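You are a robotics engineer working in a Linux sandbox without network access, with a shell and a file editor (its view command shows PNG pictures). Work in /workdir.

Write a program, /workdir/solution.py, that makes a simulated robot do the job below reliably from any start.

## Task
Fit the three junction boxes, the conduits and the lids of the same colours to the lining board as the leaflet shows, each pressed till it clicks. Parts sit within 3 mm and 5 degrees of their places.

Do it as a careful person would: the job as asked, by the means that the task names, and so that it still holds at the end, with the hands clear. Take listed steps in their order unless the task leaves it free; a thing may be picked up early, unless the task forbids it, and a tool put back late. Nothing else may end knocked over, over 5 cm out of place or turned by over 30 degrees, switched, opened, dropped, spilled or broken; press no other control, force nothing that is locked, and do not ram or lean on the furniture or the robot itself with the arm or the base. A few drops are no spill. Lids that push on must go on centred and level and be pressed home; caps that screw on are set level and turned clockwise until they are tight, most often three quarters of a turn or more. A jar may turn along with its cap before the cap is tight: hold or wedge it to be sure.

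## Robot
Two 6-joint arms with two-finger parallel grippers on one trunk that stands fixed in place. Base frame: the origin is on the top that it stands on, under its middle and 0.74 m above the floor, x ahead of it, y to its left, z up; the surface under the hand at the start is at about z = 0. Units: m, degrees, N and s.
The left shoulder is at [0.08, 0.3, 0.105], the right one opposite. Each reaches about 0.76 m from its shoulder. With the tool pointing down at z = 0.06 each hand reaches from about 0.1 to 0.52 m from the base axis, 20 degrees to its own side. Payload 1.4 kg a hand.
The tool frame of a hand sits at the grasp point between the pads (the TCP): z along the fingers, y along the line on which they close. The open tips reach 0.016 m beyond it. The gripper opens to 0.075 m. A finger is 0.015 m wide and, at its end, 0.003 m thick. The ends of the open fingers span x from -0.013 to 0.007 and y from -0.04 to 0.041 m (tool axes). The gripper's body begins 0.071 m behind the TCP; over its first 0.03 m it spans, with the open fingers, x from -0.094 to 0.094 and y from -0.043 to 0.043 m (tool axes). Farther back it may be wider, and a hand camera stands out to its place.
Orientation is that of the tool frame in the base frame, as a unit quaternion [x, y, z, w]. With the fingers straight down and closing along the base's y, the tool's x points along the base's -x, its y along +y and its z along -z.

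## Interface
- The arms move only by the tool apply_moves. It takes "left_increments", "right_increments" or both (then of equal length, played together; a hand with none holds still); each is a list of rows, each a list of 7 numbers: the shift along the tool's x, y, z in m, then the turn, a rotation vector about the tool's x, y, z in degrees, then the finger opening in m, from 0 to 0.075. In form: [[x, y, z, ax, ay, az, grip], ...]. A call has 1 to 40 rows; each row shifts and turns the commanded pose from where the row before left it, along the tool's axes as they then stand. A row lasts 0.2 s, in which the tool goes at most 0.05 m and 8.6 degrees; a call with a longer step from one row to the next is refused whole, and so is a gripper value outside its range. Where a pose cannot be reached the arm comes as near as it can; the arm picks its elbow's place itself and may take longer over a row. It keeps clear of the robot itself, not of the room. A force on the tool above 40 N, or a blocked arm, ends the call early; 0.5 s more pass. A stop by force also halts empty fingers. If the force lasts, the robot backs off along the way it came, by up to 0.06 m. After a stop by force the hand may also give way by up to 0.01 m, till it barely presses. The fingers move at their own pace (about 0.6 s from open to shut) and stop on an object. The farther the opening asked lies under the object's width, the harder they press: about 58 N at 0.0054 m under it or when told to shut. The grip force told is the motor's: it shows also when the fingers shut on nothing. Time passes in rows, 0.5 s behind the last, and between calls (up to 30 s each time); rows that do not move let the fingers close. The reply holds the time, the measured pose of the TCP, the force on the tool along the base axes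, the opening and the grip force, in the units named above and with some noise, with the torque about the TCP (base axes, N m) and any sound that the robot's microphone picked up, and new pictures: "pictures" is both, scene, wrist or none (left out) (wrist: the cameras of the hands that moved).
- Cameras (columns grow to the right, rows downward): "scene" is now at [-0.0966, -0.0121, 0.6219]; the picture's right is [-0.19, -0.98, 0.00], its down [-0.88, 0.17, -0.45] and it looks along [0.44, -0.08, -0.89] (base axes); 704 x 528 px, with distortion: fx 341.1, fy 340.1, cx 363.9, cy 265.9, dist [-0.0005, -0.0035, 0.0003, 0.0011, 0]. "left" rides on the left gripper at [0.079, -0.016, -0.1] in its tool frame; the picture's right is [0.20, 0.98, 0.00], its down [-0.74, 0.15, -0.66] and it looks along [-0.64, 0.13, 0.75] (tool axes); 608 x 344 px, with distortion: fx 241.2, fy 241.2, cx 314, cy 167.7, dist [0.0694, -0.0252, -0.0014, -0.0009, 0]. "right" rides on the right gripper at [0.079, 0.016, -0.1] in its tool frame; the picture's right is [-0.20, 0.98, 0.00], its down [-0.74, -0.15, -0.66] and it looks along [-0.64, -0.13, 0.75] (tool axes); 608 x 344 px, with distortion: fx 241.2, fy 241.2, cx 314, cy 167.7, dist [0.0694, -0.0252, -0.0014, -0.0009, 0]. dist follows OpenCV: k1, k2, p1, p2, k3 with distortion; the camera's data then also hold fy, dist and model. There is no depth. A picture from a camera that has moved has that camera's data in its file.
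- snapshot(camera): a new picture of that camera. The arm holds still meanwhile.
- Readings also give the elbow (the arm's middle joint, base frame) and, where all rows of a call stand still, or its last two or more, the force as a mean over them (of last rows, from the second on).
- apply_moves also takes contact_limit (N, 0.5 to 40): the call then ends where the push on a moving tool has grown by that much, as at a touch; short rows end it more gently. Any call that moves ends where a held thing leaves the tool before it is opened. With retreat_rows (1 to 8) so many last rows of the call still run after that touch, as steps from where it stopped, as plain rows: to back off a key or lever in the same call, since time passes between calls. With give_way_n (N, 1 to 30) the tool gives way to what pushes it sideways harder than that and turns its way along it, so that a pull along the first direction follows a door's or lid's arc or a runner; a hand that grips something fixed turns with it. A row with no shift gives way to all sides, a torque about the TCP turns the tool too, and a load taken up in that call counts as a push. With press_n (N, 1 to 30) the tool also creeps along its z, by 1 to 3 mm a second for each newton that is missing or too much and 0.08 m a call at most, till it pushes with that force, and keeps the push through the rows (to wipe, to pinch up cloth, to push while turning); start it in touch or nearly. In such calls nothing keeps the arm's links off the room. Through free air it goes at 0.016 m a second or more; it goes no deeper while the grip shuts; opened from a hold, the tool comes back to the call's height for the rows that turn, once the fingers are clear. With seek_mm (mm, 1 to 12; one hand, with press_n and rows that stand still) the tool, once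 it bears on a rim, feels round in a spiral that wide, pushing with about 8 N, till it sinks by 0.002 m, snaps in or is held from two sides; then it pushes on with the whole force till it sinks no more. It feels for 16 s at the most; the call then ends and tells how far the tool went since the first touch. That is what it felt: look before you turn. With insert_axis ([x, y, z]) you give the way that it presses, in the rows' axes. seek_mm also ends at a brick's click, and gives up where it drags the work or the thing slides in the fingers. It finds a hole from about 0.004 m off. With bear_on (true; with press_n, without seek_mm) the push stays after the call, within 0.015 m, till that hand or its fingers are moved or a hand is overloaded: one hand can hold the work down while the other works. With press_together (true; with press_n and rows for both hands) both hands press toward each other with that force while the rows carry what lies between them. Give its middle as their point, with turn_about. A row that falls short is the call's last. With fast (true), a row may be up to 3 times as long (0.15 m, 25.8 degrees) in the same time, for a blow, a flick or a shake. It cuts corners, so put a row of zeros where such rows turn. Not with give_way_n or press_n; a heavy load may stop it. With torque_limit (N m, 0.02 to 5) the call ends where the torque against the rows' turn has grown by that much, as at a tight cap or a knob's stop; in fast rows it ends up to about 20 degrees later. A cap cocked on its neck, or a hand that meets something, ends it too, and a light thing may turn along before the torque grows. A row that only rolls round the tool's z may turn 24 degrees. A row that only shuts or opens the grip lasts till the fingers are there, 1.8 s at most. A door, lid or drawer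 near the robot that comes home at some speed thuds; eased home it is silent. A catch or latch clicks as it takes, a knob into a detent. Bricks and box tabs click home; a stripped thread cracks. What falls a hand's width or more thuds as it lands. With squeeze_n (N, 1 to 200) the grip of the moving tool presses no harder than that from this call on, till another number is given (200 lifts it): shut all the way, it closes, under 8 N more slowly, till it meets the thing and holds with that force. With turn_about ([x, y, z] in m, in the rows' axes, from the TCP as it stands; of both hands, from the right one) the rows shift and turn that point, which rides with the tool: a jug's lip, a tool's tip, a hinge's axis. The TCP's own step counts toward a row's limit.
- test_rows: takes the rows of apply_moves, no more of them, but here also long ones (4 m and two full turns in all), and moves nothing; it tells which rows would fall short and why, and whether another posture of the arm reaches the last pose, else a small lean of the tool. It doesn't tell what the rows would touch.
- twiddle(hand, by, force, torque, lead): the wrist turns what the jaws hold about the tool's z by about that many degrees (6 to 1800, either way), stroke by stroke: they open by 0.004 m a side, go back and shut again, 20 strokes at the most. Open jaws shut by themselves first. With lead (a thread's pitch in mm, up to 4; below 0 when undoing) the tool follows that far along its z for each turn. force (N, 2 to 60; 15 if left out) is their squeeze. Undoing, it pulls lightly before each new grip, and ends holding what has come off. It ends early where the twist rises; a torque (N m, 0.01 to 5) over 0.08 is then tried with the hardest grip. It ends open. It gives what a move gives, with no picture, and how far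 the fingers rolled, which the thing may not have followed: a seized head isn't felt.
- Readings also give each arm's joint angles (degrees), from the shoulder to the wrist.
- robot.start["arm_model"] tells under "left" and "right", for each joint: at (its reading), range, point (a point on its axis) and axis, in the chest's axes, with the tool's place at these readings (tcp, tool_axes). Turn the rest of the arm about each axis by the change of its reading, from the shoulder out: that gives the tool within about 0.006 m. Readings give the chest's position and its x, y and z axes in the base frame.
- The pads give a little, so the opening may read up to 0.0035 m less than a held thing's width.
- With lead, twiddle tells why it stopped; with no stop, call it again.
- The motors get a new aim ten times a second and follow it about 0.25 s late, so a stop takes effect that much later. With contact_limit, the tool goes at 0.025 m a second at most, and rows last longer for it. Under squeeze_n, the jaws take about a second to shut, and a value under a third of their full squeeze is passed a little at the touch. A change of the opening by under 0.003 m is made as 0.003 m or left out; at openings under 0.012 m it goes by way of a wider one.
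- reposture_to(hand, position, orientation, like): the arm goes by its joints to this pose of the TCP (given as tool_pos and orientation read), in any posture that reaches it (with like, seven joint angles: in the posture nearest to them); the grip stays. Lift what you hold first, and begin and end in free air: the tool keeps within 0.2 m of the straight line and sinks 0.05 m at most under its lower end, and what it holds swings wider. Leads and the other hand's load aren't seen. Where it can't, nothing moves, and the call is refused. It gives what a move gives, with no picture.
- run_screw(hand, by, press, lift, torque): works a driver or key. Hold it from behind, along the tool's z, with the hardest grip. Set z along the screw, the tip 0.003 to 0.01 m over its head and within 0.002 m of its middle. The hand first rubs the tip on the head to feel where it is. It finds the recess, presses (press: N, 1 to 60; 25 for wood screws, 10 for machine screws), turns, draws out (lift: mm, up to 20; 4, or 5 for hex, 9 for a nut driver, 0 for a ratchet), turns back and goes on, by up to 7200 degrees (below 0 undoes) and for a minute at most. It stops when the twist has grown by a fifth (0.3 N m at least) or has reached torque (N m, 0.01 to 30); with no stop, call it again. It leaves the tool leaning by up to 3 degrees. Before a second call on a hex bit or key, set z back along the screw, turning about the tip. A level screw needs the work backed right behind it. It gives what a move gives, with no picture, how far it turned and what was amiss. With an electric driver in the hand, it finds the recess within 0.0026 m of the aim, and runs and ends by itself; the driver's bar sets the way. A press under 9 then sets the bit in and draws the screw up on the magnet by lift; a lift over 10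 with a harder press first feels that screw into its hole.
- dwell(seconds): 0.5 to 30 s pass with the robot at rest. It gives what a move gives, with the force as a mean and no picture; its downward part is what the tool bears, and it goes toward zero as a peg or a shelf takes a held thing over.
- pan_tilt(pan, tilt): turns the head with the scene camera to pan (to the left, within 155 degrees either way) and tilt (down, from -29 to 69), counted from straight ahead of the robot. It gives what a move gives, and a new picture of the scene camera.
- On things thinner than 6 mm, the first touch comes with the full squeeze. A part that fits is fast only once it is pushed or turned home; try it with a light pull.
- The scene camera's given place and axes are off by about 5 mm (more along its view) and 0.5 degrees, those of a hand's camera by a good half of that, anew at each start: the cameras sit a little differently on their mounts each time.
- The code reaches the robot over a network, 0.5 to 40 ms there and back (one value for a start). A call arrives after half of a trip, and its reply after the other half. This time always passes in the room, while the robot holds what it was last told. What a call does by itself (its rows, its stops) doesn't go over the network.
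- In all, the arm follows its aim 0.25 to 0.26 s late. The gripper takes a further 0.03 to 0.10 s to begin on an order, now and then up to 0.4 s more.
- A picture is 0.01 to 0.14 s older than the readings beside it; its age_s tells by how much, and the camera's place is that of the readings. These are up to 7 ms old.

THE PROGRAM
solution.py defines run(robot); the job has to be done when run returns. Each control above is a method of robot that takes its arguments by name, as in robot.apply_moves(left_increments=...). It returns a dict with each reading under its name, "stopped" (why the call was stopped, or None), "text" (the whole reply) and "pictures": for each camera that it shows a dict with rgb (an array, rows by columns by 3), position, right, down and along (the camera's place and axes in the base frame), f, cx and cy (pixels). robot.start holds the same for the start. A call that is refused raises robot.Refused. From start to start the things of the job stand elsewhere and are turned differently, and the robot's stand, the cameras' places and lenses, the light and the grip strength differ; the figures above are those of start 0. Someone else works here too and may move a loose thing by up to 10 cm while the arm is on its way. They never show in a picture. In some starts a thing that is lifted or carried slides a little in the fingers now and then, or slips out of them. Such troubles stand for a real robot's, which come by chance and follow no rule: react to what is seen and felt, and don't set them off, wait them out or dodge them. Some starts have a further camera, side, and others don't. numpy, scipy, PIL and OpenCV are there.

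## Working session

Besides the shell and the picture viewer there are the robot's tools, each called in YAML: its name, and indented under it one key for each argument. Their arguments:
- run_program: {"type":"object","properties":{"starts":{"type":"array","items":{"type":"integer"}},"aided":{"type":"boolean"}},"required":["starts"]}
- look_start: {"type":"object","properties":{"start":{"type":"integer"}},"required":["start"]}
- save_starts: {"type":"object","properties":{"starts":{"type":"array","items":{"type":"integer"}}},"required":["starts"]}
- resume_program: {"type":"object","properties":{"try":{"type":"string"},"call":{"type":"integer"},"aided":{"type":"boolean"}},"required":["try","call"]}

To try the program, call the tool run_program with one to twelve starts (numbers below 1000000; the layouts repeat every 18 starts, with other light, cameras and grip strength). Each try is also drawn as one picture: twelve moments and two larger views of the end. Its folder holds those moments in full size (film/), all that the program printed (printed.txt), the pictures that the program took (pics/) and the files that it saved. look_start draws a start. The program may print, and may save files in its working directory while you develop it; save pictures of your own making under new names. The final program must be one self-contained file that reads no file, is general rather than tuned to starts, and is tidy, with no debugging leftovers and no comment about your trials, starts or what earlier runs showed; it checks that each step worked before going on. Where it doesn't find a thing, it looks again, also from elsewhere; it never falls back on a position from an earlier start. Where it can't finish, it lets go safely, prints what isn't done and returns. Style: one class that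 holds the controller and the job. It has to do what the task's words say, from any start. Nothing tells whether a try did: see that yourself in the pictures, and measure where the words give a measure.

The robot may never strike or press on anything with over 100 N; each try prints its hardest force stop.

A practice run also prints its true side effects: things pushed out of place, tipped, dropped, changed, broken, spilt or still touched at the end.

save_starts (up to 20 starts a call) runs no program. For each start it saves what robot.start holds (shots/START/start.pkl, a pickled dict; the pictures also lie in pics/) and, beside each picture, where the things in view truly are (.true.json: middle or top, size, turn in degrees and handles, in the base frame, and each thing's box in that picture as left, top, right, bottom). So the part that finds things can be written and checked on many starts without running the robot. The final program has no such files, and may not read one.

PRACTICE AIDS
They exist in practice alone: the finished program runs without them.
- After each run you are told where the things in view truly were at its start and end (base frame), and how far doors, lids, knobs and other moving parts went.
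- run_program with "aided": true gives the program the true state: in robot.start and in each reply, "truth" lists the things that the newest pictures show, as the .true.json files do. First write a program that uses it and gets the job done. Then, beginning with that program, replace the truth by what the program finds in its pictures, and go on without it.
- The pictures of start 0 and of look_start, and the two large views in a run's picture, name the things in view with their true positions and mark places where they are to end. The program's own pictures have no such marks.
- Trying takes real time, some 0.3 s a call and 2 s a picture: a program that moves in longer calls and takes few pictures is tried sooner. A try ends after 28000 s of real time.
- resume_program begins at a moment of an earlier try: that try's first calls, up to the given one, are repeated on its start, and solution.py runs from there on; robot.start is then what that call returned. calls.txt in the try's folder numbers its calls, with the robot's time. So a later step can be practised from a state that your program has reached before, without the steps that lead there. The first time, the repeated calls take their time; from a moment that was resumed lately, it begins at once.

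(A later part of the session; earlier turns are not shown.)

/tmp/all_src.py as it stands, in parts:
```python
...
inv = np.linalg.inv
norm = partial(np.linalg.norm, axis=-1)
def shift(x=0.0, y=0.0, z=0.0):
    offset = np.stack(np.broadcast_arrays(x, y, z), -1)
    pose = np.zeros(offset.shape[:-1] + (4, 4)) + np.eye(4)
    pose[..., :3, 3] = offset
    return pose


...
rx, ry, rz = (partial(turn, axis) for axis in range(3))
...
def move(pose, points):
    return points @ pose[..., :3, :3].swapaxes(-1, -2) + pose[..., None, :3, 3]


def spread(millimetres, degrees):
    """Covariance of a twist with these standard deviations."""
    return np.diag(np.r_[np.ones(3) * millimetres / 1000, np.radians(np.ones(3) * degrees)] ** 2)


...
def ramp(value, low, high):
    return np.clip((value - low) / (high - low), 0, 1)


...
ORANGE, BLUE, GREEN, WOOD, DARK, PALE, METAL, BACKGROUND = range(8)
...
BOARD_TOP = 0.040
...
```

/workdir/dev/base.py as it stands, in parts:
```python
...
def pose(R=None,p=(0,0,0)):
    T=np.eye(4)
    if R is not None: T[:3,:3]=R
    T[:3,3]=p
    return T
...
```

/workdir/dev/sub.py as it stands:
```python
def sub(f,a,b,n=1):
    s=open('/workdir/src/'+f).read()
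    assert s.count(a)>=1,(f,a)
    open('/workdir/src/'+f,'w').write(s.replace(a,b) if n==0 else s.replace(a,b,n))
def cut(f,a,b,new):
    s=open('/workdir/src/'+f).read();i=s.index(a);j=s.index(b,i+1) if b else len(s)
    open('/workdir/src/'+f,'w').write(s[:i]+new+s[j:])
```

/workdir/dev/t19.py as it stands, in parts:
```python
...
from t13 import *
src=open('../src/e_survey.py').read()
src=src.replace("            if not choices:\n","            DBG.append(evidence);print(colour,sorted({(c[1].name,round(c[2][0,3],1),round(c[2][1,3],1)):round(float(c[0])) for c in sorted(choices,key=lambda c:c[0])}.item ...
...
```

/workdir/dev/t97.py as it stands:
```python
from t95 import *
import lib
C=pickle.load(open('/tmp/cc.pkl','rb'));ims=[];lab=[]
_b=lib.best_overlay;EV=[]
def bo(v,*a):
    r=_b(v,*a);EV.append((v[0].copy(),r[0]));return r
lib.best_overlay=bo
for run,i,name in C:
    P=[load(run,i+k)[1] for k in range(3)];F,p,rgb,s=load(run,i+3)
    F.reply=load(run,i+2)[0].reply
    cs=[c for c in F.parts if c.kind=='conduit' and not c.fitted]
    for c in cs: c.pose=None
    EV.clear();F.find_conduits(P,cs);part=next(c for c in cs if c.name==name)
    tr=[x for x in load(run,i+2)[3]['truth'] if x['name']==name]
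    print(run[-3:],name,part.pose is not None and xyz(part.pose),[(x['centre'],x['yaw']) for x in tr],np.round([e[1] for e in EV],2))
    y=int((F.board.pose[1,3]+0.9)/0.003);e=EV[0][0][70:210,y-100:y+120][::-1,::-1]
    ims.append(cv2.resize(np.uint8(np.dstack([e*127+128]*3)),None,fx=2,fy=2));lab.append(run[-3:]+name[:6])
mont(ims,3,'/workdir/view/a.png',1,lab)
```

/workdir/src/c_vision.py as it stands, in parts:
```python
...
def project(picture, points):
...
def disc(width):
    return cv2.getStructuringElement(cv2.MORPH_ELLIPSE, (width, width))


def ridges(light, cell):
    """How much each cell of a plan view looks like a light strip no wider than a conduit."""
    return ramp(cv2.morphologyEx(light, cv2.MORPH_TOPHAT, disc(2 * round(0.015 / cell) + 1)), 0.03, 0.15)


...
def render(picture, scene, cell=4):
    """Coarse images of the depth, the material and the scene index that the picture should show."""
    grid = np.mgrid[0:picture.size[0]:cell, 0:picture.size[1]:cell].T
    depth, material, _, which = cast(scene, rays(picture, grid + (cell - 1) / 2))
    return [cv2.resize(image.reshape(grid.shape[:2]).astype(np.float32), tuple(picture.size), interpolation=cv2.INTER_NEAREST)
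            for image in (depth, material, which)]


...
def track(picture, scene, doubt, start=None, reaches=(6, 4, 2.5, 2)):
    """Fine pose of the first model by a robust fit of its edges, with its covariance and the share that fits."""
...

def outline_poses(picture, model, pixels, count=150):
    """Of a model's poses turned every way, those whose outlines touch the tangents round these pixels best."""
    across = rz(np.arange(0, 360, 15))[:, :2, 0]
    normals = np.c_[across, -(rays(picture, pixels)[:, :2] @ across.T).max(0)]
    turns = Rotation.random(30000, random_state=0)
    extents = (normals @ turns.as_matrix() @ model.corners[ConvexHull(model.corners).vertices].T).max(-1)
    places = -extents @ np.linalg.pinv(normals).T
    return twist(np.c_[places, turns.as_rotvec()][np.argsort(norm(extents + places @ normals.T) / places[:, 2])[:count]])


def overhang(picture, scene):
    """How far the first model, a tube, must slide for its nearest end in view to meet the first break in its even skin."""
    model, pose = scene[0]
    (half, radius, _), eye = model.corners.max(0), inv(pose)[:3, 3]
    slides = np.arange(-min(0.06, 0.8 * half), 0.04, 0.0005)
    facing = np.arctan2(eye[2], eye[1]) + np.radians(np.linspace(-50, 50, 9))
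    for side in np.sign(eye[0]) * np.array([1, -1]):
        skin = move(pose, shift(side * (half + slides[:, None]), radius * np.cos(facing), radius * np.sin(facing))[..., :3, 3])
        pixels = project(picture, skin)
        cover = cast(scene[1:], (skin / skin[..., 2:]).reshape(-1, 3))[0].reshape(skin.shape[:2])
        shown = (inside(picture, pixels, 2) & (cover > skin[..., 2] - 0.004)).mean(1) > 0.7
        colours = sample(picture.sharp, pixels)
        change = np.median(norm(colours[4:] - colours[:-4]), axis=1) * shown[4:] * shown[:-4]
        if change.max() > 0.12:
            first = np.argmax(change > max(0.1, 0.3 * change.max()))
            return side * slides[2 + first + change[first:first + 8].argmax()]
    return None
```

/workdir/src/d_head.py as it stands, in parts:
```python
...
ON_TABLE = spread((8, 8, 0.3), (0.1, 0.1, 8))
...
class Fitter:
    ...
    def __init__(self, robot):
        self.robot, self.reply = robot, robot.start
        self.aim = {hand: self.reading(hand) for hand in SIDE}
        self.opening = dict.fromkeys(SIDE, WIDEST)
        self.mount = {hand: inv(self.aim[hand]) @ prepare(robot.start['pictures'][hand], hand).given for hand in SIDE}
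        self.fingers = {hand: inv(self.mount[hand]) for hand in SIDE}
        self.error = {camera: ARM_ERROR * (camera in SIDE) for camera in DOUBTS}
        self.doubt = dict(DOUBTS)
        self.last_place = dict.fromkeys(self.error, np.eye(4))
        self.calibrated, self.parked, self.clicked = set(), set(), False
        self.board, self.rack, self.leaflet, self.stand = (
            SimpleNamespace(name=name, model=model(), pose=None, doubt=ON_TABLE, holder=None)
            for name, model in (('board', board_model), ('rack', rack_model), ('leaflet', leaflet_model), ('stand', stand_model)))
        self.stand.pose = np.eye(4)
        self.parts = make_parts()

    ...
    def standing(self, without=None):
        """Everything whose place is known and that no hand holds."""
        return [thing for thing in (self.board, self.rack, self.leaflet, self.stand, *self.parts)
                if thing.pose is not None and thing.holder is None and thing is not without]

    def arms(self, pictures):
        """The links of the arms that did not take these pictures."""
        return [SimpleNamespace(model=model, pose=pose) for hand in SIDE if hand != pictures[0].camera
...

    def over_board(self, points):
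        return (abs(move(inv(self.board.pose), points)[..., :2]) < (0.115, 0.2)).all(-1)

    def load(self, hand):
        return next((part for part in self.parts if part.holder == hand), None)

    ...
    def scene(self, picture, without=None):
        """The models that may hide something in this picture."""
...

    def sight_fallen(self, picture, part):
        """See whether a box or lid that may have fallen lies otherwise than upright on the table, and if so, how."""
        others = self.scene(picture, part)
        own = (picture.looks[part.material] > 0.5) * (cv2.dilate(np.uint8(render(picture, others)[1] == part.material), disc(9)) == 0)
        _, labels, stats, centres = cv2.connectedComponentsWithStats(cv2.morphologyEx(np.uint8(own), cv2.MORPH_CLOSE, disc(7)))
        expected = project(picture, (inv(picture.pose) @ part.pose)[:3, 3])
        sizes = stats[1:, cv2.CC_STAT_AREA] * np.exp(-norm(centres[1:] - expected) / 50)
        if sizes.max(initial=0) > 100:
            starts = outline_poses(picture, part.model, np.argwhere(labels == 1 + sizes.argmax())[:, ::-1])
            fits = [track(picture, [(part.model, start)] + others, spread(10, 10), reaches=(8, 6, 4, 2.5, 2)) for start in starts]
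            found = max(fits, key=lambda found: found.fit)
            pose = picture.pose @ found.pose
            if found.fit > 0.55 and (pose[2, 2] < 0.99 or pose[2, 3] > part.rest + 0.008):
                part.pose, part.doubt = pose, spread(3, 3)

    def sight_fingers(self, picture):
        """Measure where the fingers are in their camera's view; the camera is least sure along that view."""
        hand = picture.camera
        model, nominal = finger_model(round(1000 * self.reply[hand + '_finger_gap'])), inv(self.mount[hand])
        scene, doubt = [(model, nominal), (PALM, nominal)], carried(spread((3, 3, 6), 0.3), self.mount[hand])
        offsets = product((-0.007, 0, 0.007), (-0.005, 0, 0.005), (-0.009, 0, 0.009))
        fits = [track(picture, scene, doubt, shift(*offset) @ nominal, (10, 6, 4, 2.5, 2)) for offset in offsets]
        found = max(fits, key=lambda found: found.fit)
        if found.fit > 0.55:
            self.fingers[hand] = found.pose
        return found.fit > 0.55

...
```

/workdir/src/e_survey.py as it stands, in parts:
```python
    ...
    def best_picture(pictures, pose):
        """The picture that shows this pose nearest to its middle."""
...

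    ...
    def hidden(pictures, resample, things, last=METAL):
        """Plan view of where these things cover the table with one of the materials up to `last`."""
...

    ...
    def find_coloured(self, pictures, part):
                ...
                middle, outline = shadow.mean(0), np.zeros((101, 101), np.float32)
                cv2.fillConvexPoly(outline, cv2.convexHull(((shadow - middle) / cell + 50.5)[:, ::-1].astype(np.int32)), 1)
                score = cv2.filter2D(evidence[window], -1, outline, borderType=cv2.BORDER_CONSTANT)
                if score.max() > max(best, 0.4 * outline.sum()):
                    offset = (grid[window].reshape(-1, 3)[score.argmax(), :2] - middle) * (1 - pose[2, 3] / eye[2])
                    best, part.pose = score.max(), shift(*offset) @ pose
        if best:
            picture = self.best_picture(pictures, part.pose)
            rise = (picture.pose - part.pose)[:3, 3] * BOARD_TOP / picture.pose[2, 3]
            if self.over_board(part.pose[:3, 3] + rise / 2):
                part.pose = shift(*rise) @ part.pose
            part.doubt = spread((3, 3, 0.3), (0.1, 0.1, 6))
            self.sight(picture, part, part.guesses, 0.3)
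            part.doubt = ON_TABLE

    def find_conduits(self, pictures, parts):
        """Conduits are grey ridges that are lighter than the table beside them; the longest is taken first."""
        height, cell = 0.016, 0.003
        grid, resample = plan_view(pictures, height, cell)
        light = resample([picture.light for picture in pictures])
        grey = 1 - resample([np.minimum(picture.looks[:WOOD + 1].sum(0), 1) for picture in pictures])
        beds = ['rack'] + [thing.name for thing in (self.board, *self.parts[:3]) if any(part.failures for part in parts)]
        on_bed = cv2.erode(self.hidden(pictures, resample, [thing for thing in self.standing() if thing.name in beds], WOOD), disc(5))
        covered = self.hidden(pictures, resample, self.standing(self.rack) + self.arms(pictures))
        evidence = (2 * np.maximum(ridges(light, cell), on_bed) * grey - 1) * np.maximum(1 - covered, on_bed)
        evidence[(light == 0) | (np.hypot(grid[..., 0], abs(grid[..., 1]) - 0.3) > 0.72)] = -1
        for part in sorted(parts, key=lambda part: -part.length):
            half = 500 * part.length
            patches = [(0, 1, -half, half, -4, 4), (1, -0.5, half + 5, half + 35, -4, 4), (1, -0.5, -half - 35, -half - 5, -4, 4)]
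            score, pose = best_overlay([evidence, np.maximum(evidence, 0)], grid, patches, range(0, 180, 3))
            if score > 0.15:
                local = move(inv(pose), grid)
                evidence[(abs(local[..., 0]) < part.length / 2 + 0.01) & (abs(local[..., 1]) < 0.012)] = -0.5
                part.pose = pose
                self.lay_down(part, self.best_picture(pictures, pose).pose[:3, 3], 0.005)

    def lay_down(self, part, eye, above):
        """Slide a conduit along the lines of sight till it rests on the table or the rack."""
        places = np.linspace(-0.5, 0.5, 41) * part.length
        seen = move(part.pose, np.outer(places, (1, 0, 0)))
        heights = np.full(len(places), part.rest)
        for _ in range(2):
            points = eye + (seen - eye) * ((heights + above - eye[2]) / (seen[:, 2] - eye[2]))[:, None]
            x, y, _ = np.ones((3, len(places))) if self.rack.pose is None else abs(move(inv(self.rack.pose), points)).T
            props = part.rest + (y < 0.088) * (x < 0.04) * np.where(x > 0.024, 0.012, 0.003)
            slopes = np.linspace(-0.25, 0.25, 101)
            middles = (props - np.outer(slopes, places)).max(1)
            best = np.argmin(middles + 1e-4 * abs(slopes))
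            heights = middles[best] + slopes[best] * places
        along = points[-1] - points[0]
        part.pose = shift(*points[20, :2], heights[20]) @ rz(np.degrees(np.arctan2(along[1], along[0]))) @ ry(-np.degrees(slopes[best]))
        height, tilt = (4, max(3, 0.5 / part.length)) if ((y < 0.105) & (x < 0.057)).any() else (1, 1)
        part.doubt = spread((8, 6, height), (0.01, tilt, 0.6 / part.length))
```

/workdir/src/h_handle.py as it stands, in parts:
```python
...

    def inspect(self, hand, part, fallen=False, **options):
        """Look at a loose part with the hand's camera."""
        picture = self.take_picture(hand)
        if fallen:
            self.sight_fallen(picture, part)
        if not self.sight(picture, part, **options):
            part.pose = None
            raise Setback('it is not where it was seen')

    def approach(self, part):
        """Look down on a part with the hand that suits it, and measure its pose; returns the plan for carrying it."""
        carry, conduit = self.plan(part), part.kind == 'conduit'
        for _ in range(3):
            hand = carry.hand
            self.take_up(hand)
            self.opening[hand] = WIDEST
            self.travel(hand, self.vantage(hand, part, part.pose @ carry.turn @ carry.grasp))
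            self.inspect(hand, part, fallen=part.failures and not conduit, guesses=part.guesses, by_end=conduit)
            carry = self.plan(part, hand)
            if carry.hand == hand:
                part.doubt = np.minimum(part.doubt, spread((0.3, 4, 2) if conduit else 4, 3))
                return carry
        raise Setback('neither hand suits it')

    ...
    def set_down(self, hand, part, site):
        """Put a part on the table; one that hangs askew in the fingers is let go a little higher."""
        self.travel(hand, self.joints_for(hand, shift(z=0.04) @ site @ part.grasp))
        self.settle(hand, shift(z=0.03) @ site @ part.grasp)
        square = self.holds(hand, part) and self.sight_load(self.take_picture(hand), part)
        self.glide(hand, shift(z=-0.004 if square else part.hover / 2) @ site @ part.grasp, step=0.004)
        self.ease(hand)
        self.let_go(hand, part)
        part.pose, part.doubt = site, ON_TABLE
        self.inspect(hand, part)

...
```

View /workdir/view/a.png

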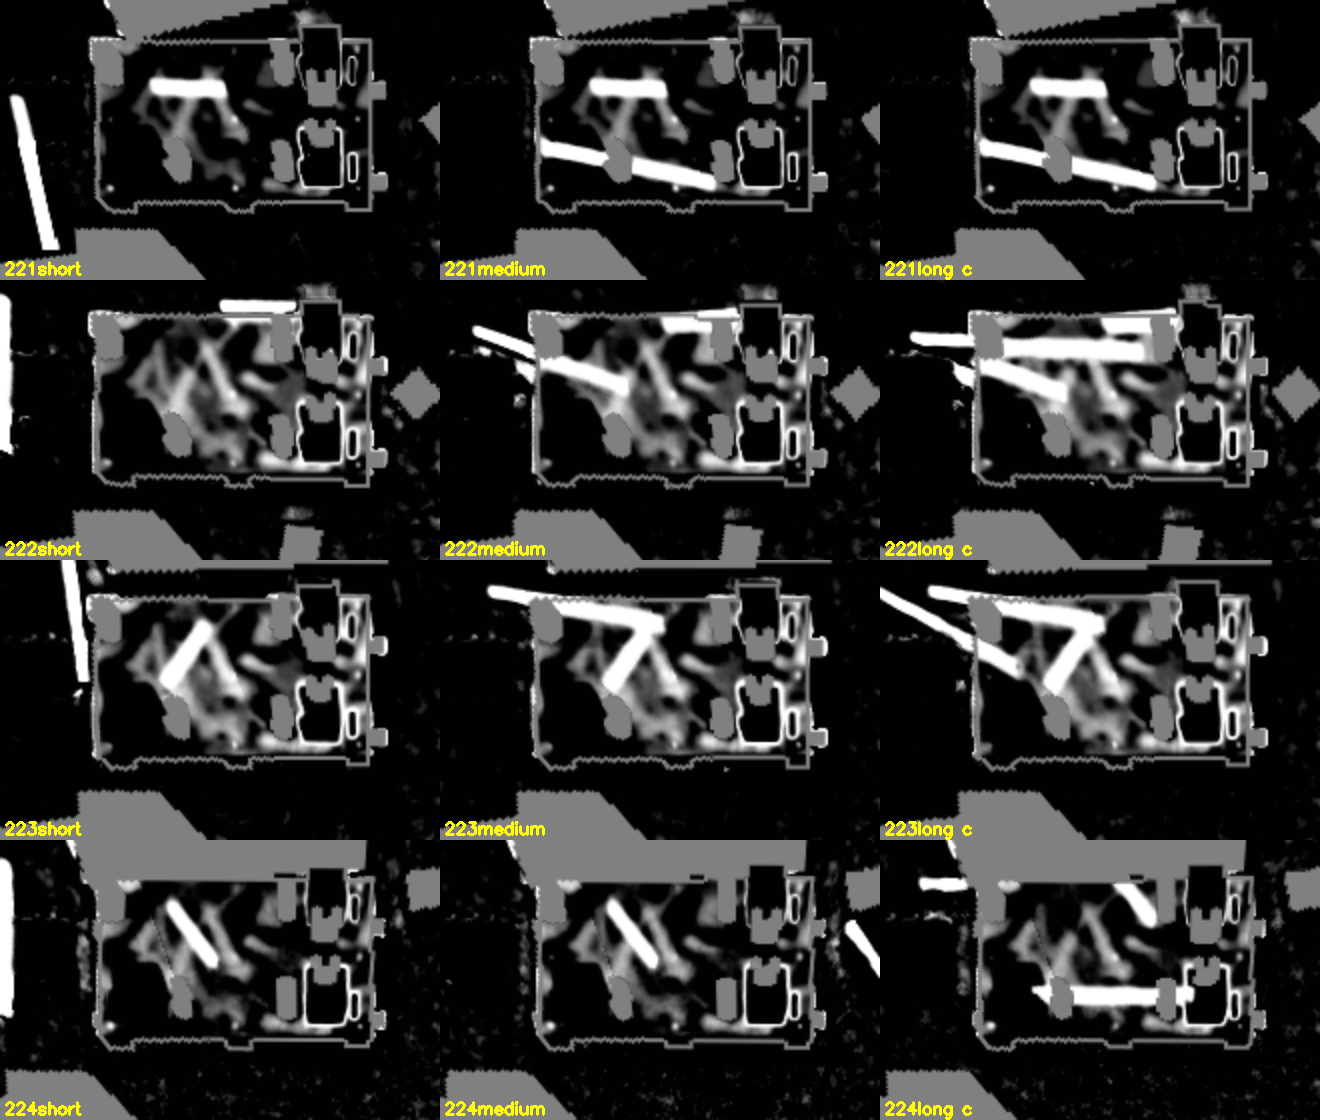

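```bash
cd /workdir/dev && python3 - <<'E'
from sub import *
cut('e_survey.py',"        beds = ['rack']","        evidence[(light == 0)","""        self.grey_at_first = grey if self.grey_at_first is None else self.grey_at_first
        on_rack = cv2.erode(self.hidden(pictures, resample, [thing for thing in self.standing() if thing is self.rack]), disc(5))
        on_board = self.hidden(pictures, resample, [self.board] + [part for part in self.parts if part.fitted], WOOD)
        covered = self.hidden(pictures, resample, self.standing(self.rack) + self.arms(pictures))
        evidence = (2 * np.maximum(ridges(light, cell), on_rack) * grey - 1) * (1 - covered)
        evidence += cv2.morphologyEx(on_board * ramp(grey - self.grey_at_first, 0.1, 0.5), cv2.MORPH_OPEN, disc(5))
""")
sub('e_survey.py','"""Conduits are grey ridges that are lighter than the table beside them; the longest is taken first."""','"""Conduits are light grey ridges on the table, or grey strips on the rack or new on the board; the longest is taken first."""')
sub('d_head.py',"self.calibrated, self.parked, self.clicked = set(), set(), False","self.calibrated, self.parked, self.clicked, self.grey_at_first = set(), set(), False, None")
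sub('e_survey.py',"""                self.lay_down(part, self.best_picture(pictures, pose).pose[:3, 3], 0.005)
""","""                eye = self.best_picture(pictures, pose).pose[:3, 3]
                self.lay_down(part, eye, 0.005)
                self.lift_onto_board(part, eye)
""")
cut('e_survey.py',"            rise = (picture.pose","            part.doubt = spread((3, 3, 0.3)","            self.lift_onto_board(part, picture.pose[:3, 3])\n")
sub('e_survey.py',"    def lay_down(self, part, eye, above):",'''    def lift_onto_board(self, part, eye):
        """After a setback, a part that is seen against the board has most likely fallen onto it."""
        rise = (eye - part.pose[:3, 3]) * BOARD_TOP / eye[2]
        axis = move(inv(self.board.pose) @ shift(*rise * 1.5) @ part.pose, np.outer((-0.3, 0, 0.3), (part.length, 0, 0)))
        if part.failures and (abs(axis[:, :2]) < (0.115, 0.2)).all(1).any():
            part.pose = shift(*rise) @ part.pose

    def lay_down(self, part, eye, above):''')
cut('d_head.py',"    def over_board(self, points):","    def load(self, hand):","")
cut('d_head.py',"    def sight_fallen(self, picture, part):","    def sight_fingers",'''    def sight_fallen(self, picture, part):
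        """Find the pose of a part that may have fallen on something, or any way up, from many starts."""
        others, expected = self.scene(picture, part), inv(picture.pose) @ part.pose
        if part.kind == 'conduit':
            starts = inv(picture.pose) @ propped_poses(part, self.last_place['scene'][:3, 3])
        else:
            starts = outline_poses(picture, part.model, blob_near(picture, others, part.material, expected[:3, 3]))
        fits = [track(picture, [(part.model, start)] + others, spread(10, 10), reaches=(8, 6, 4, 2.5, 2)) for start in starts]
        found = max(fits, key=lambda found: found.fit * min(found.count / 80, 1), default=None)
        if found is not None and found.fit > 0.55:
            part.pose, part.doubt = picture.pose @ found.pose, spread(3, 3)
            if part.pose[2, 2] > 0.997 and part.pose[2, 3] < part.rest + 0.006:
                heading = np.degrees(np.arctan2(part.pose[1, 0], part.pose[0, 0]))
                part.pose, part.doubt = shift(*part.pose[:2, 3], part.rest) @ rz(heading), ON_TABLE

''')
sub('c_vision.py','def outline_poses(picture, model, pixels, count=150):','''def blob_near(picture, scene, colour, point):
    """The pixels of the largest patch of a colour near this point that the scene does not account for."""
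    own = (picture.looks[colour] > 0.5) * (cv2.dilate(np.uint8(render(picture, scene)[1] == colour), disc(9)) == 0)
    _, labels, stats, centres = cv2.connectedComponentsWithStats(cv2.morphologyEx(np.uint8(own), cv2.MORPH_CLOSE, disc(7)))
    sizes = stats[1:, cv2.CC_STAT_AREA] * np.exp(-norm(centres[1:] - project(picture, point)) / 50)
    return np.argwhere(labels == 1 + np.argmax(np.r_[sizes, 100]))[:, ::-1]


def outline_poses(picture, model, pixels, count=150):''')
sub('c_vision.py',"    across = rz(np.arange(0, 360, 15))[:, :2, 0]\n","    if not len(pixels):\n        return []\n    across = rz(np.arange(0, 360, 15))[:, :2, 0]\n")
sub('c_vision.py','def overhang(picture, scene):','''def propped_poses(part, eye):
    """Poses in which a conduit would look the same from this eye if its ends lay at other heights."""
    ends = move(part.pose, np.outer((-0.5, 0.5), (part.length, 0, 0)))
    heights = np.array([pair for pair in product(np.arange(0.01, 0.115, 0.01), repeat=2) if np.ptp(pair) < part.length / 2])
    a, b = (eye + (ends - eye) * ((heights - eye[2]) / (ends[:, 2] - eye[2]))[..., None]).swapaxes(0, 1)
    x, y, z = (b - a).T
    return shift(*(a + b).T / 2) @ rz(np.degrees(np.arctan2(y, x))) @ ry(-np.degrees(np.arctan2(z, np.hypot(x, y))))


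def overhang(picture, scene):''')
sub('h_handle.py',"        if fallen:\n","        if afresh and part.failures:\n")
sub('h_handle.py',"part, fallen=False, **options","part, afresh=False, **options")
sub('h_handle.py',"fallen=part.failures and not conduit, guesses","afresh=True, guesses")
sub('h_handle.py',"        part.pose, part.doubt = site, ON_TABLE\n        self.inspect(hand, part)","        part.pose, part.doubt = site, ON_TABLE\n        self.inspect(hand, part, afresh=site[2, 2] < 0.99)")
E
sed -i "s/^    F.reply=load(run,i+2)\[0\].reply/    F.reply=load(run,i+2)[0].reply;Q=[load(run,k)[1] for k in range(3)];F.grey_at_first=1-plan_view(Q,0.016,0.003)[1]([np.minimum(q.looks[:WOOD+1].sum(0),1) for q in Q])/" t97.py; OMP_NUM_THREADS=1 python3 t97.py
```

```text
221 short conduit [354.6 267.2  49.4   0.    0.   78. ] [([0.361, 0.262, 0.05], -2.0)] [1.   1.   0.97]
221 medium conduit [247.7 247.6  49.4   0.    0.   75. ] [([0.235, 0.247, 0.078], 86.0)] [1.   0.83 0.97]
221 long conduit [253.4 261.6  49.4   0.    0.   78. ] [([0.265, 1.205, -0.73], -16.0)] [0.85 0.5  0.75]
222 short conduit [443.7 155.   49.4   0.    0.   93. ] [([0.434, 0.159, 0.05], -1.0)] [1. 1. 1.]
222 medium conduit [372.2 377.7  49.4   0.    0.   69. ] [([0.362, 0.368, 0.05], 71.0)] [1.   0.92 0.98]
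222 long conduit [391.9 341.1  49.4   0.    0.   87. ] [([0.373, 0.302, 0.061], -88.0)] [0.78 0.77 0.93]
223 short conduit [596.1 426.6  10.    0.    0.   18. ] [([0.346, 0.264, 0.05], 55.0)] [1.   0.99 0.54]
223 medium conduit [423.1 343.8  49.4   0.    0.   81. ] [([0.387, 0.313, 0.077], -95.0)] [1.   0.81 0.91]
223 long conduit [375.2 422.7  49.4   0.    0.   60. ] [([0.394, 0.445, 0.039], 57.0)] [0.81 0.78 0.93]
224 short conduit [350.5 154.7  49.4   0.    0.   45. ] [([0.349, 0.157, 0.05], -53.0)] [1.   1.   0.96]
224 medium conduit [ 301.6 -222.3   10.     0.     0.    33. ] [([0.299, -0.219, 0.01], -147.0)] [1.   1.   0.96]
224 long conduit [347.8  30.8  49.4   0.    0.   39. ] [([0.45, 0.249, 0.01], 91.0)] [0.31 0.65]
```

View /workdir/view/a.png

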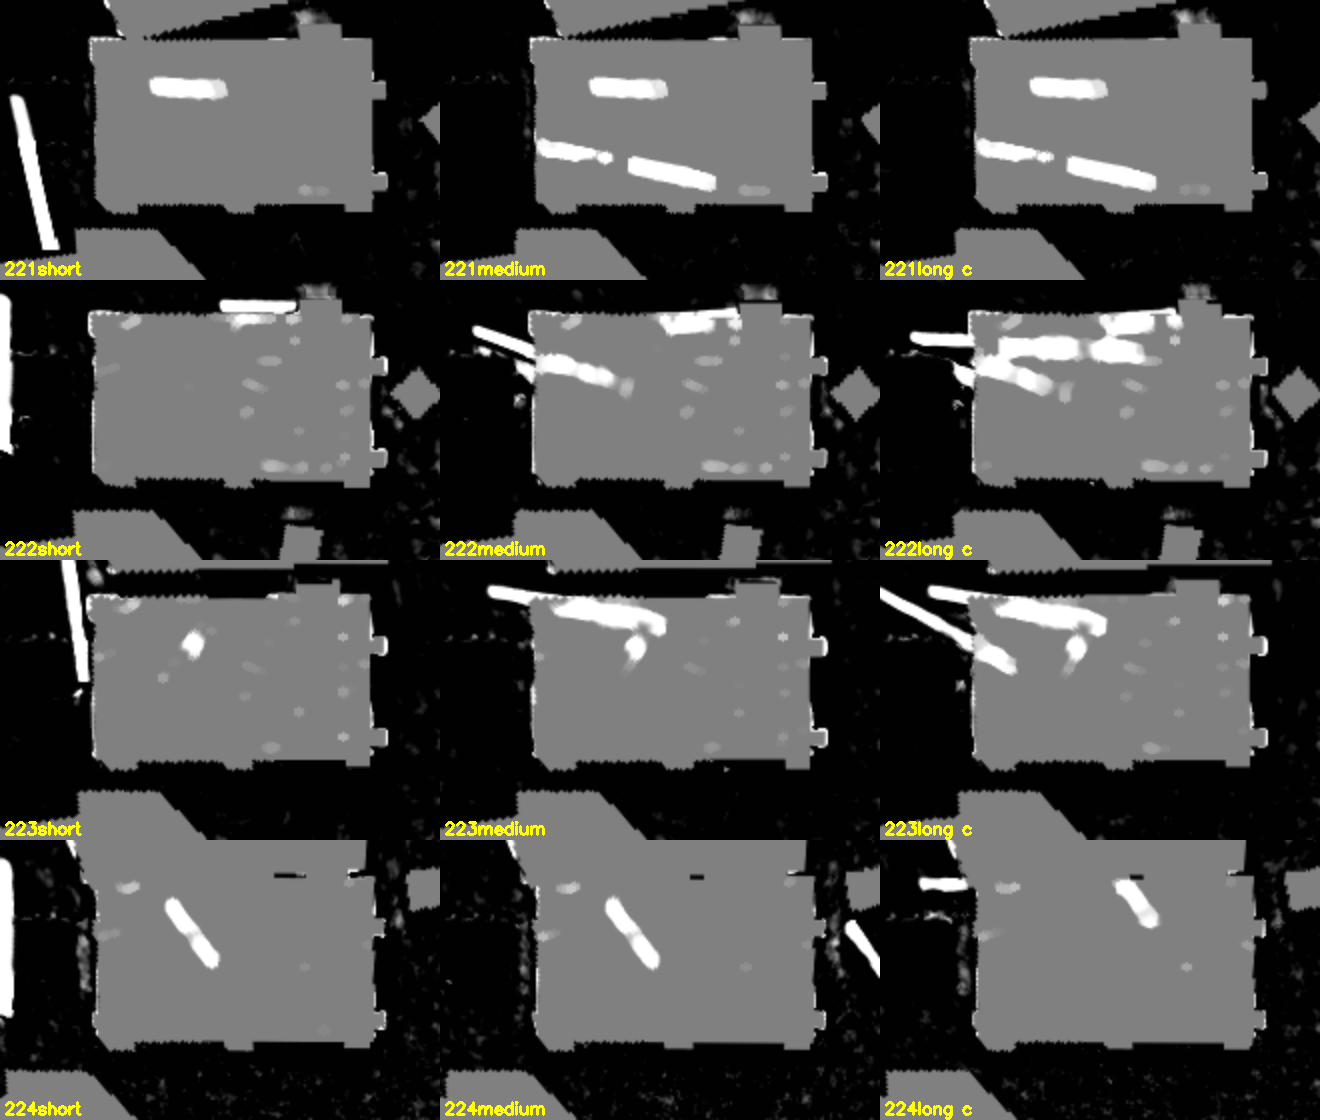

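```bash
cd /workdir; ls; ls src dev; wc -l src/*; cat mkfinal mk
```

```text
__pycache__
dev
mk
mkfinal
pics
runs
shots
solution.py
src
start0
view
dev:
ba.py
base.py
boards.pkl
bp.pkl
bp2.pkl
e1.py
e2.py
e3.py
e4.py
e5.py
e6.py
final_tail.py
kin0.py
lib.py
log.txt
mod.py
mont.py
ov.py
pm.py
r1.py
r10.py
r11.py
r12.py
r13.py
r14.py
r15.py
r2.py
r3.py
r9.py
reg.py
rv.py
sub.py
sumlog.sh
t1.py
t10.py
t11.py
t12.py
t13.py
t14.py
t15.py
t16.py
t17.py
t18.py
t19.py
t2.py
t20.py
t21.py
t22.py
t23.py
t24.py
t25.py
t26.py
t27.py
t28.py
t29.py
t3.py
t30.py
t31.py
t32.py
t33.py
t34.py
t35.py
t36.py
t37.py
t38.py
t39.py
t4.py
t40.py
t41.py
t42.py
t43.py
t44.py
t45.py
t46.py
t47.py
t48.py
t49.py
t5.py
t50.py
t51.py
t52.py
t53.py
t54.py
t55.py
t56.py
t57.py
t58.py
t59.py
t6.py
t60.py
t61.py
t62.py
t63.py
t64.py
t65.py
t66.py
t67.py
t68.py
t69.py
t7.py
t70.py
t71.py
t72.py
t73.py
t74.py
t75.py
t76.py
t77.py
t78.py
t8.py
t80.py
t81.py
t82.py
t83.py
t84.py
t85.py
t86.py
t87.py
t88.py
t89.py
t9.py
t90.py
t91.py
t92.py
t93.py
t94.py
t95.py
t96.py
t97.py
vis.py
z_dev.py
zone.pkl
zonep.pkl

src:
a_geometry.py
b_models.py
c_vision.py
d_head.py
e_survey.py
f_motion.py
g_plan.py
h_handle.py
  166 src/a_geometry.py
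  231 src/b_models.py
  279 src/c_vision.py
  198 src/d_head.py
  182 src/e_survey.py
  183 src/f_motion.py
   81 src/g_plan.py
  237 src/h_handle.py
 1557 total
#!/bin/bash
cd /workdir; cat src/[a-y]_*.py dev/final_tail.py > solution.py; python3 -m py_compile solution.py
#!/bin/bash
cd /workdir; cat src/[a-y]_*.py dev/z_dev.py dev/$1.py > solution.py; python3 -m py_compile solution.py
```

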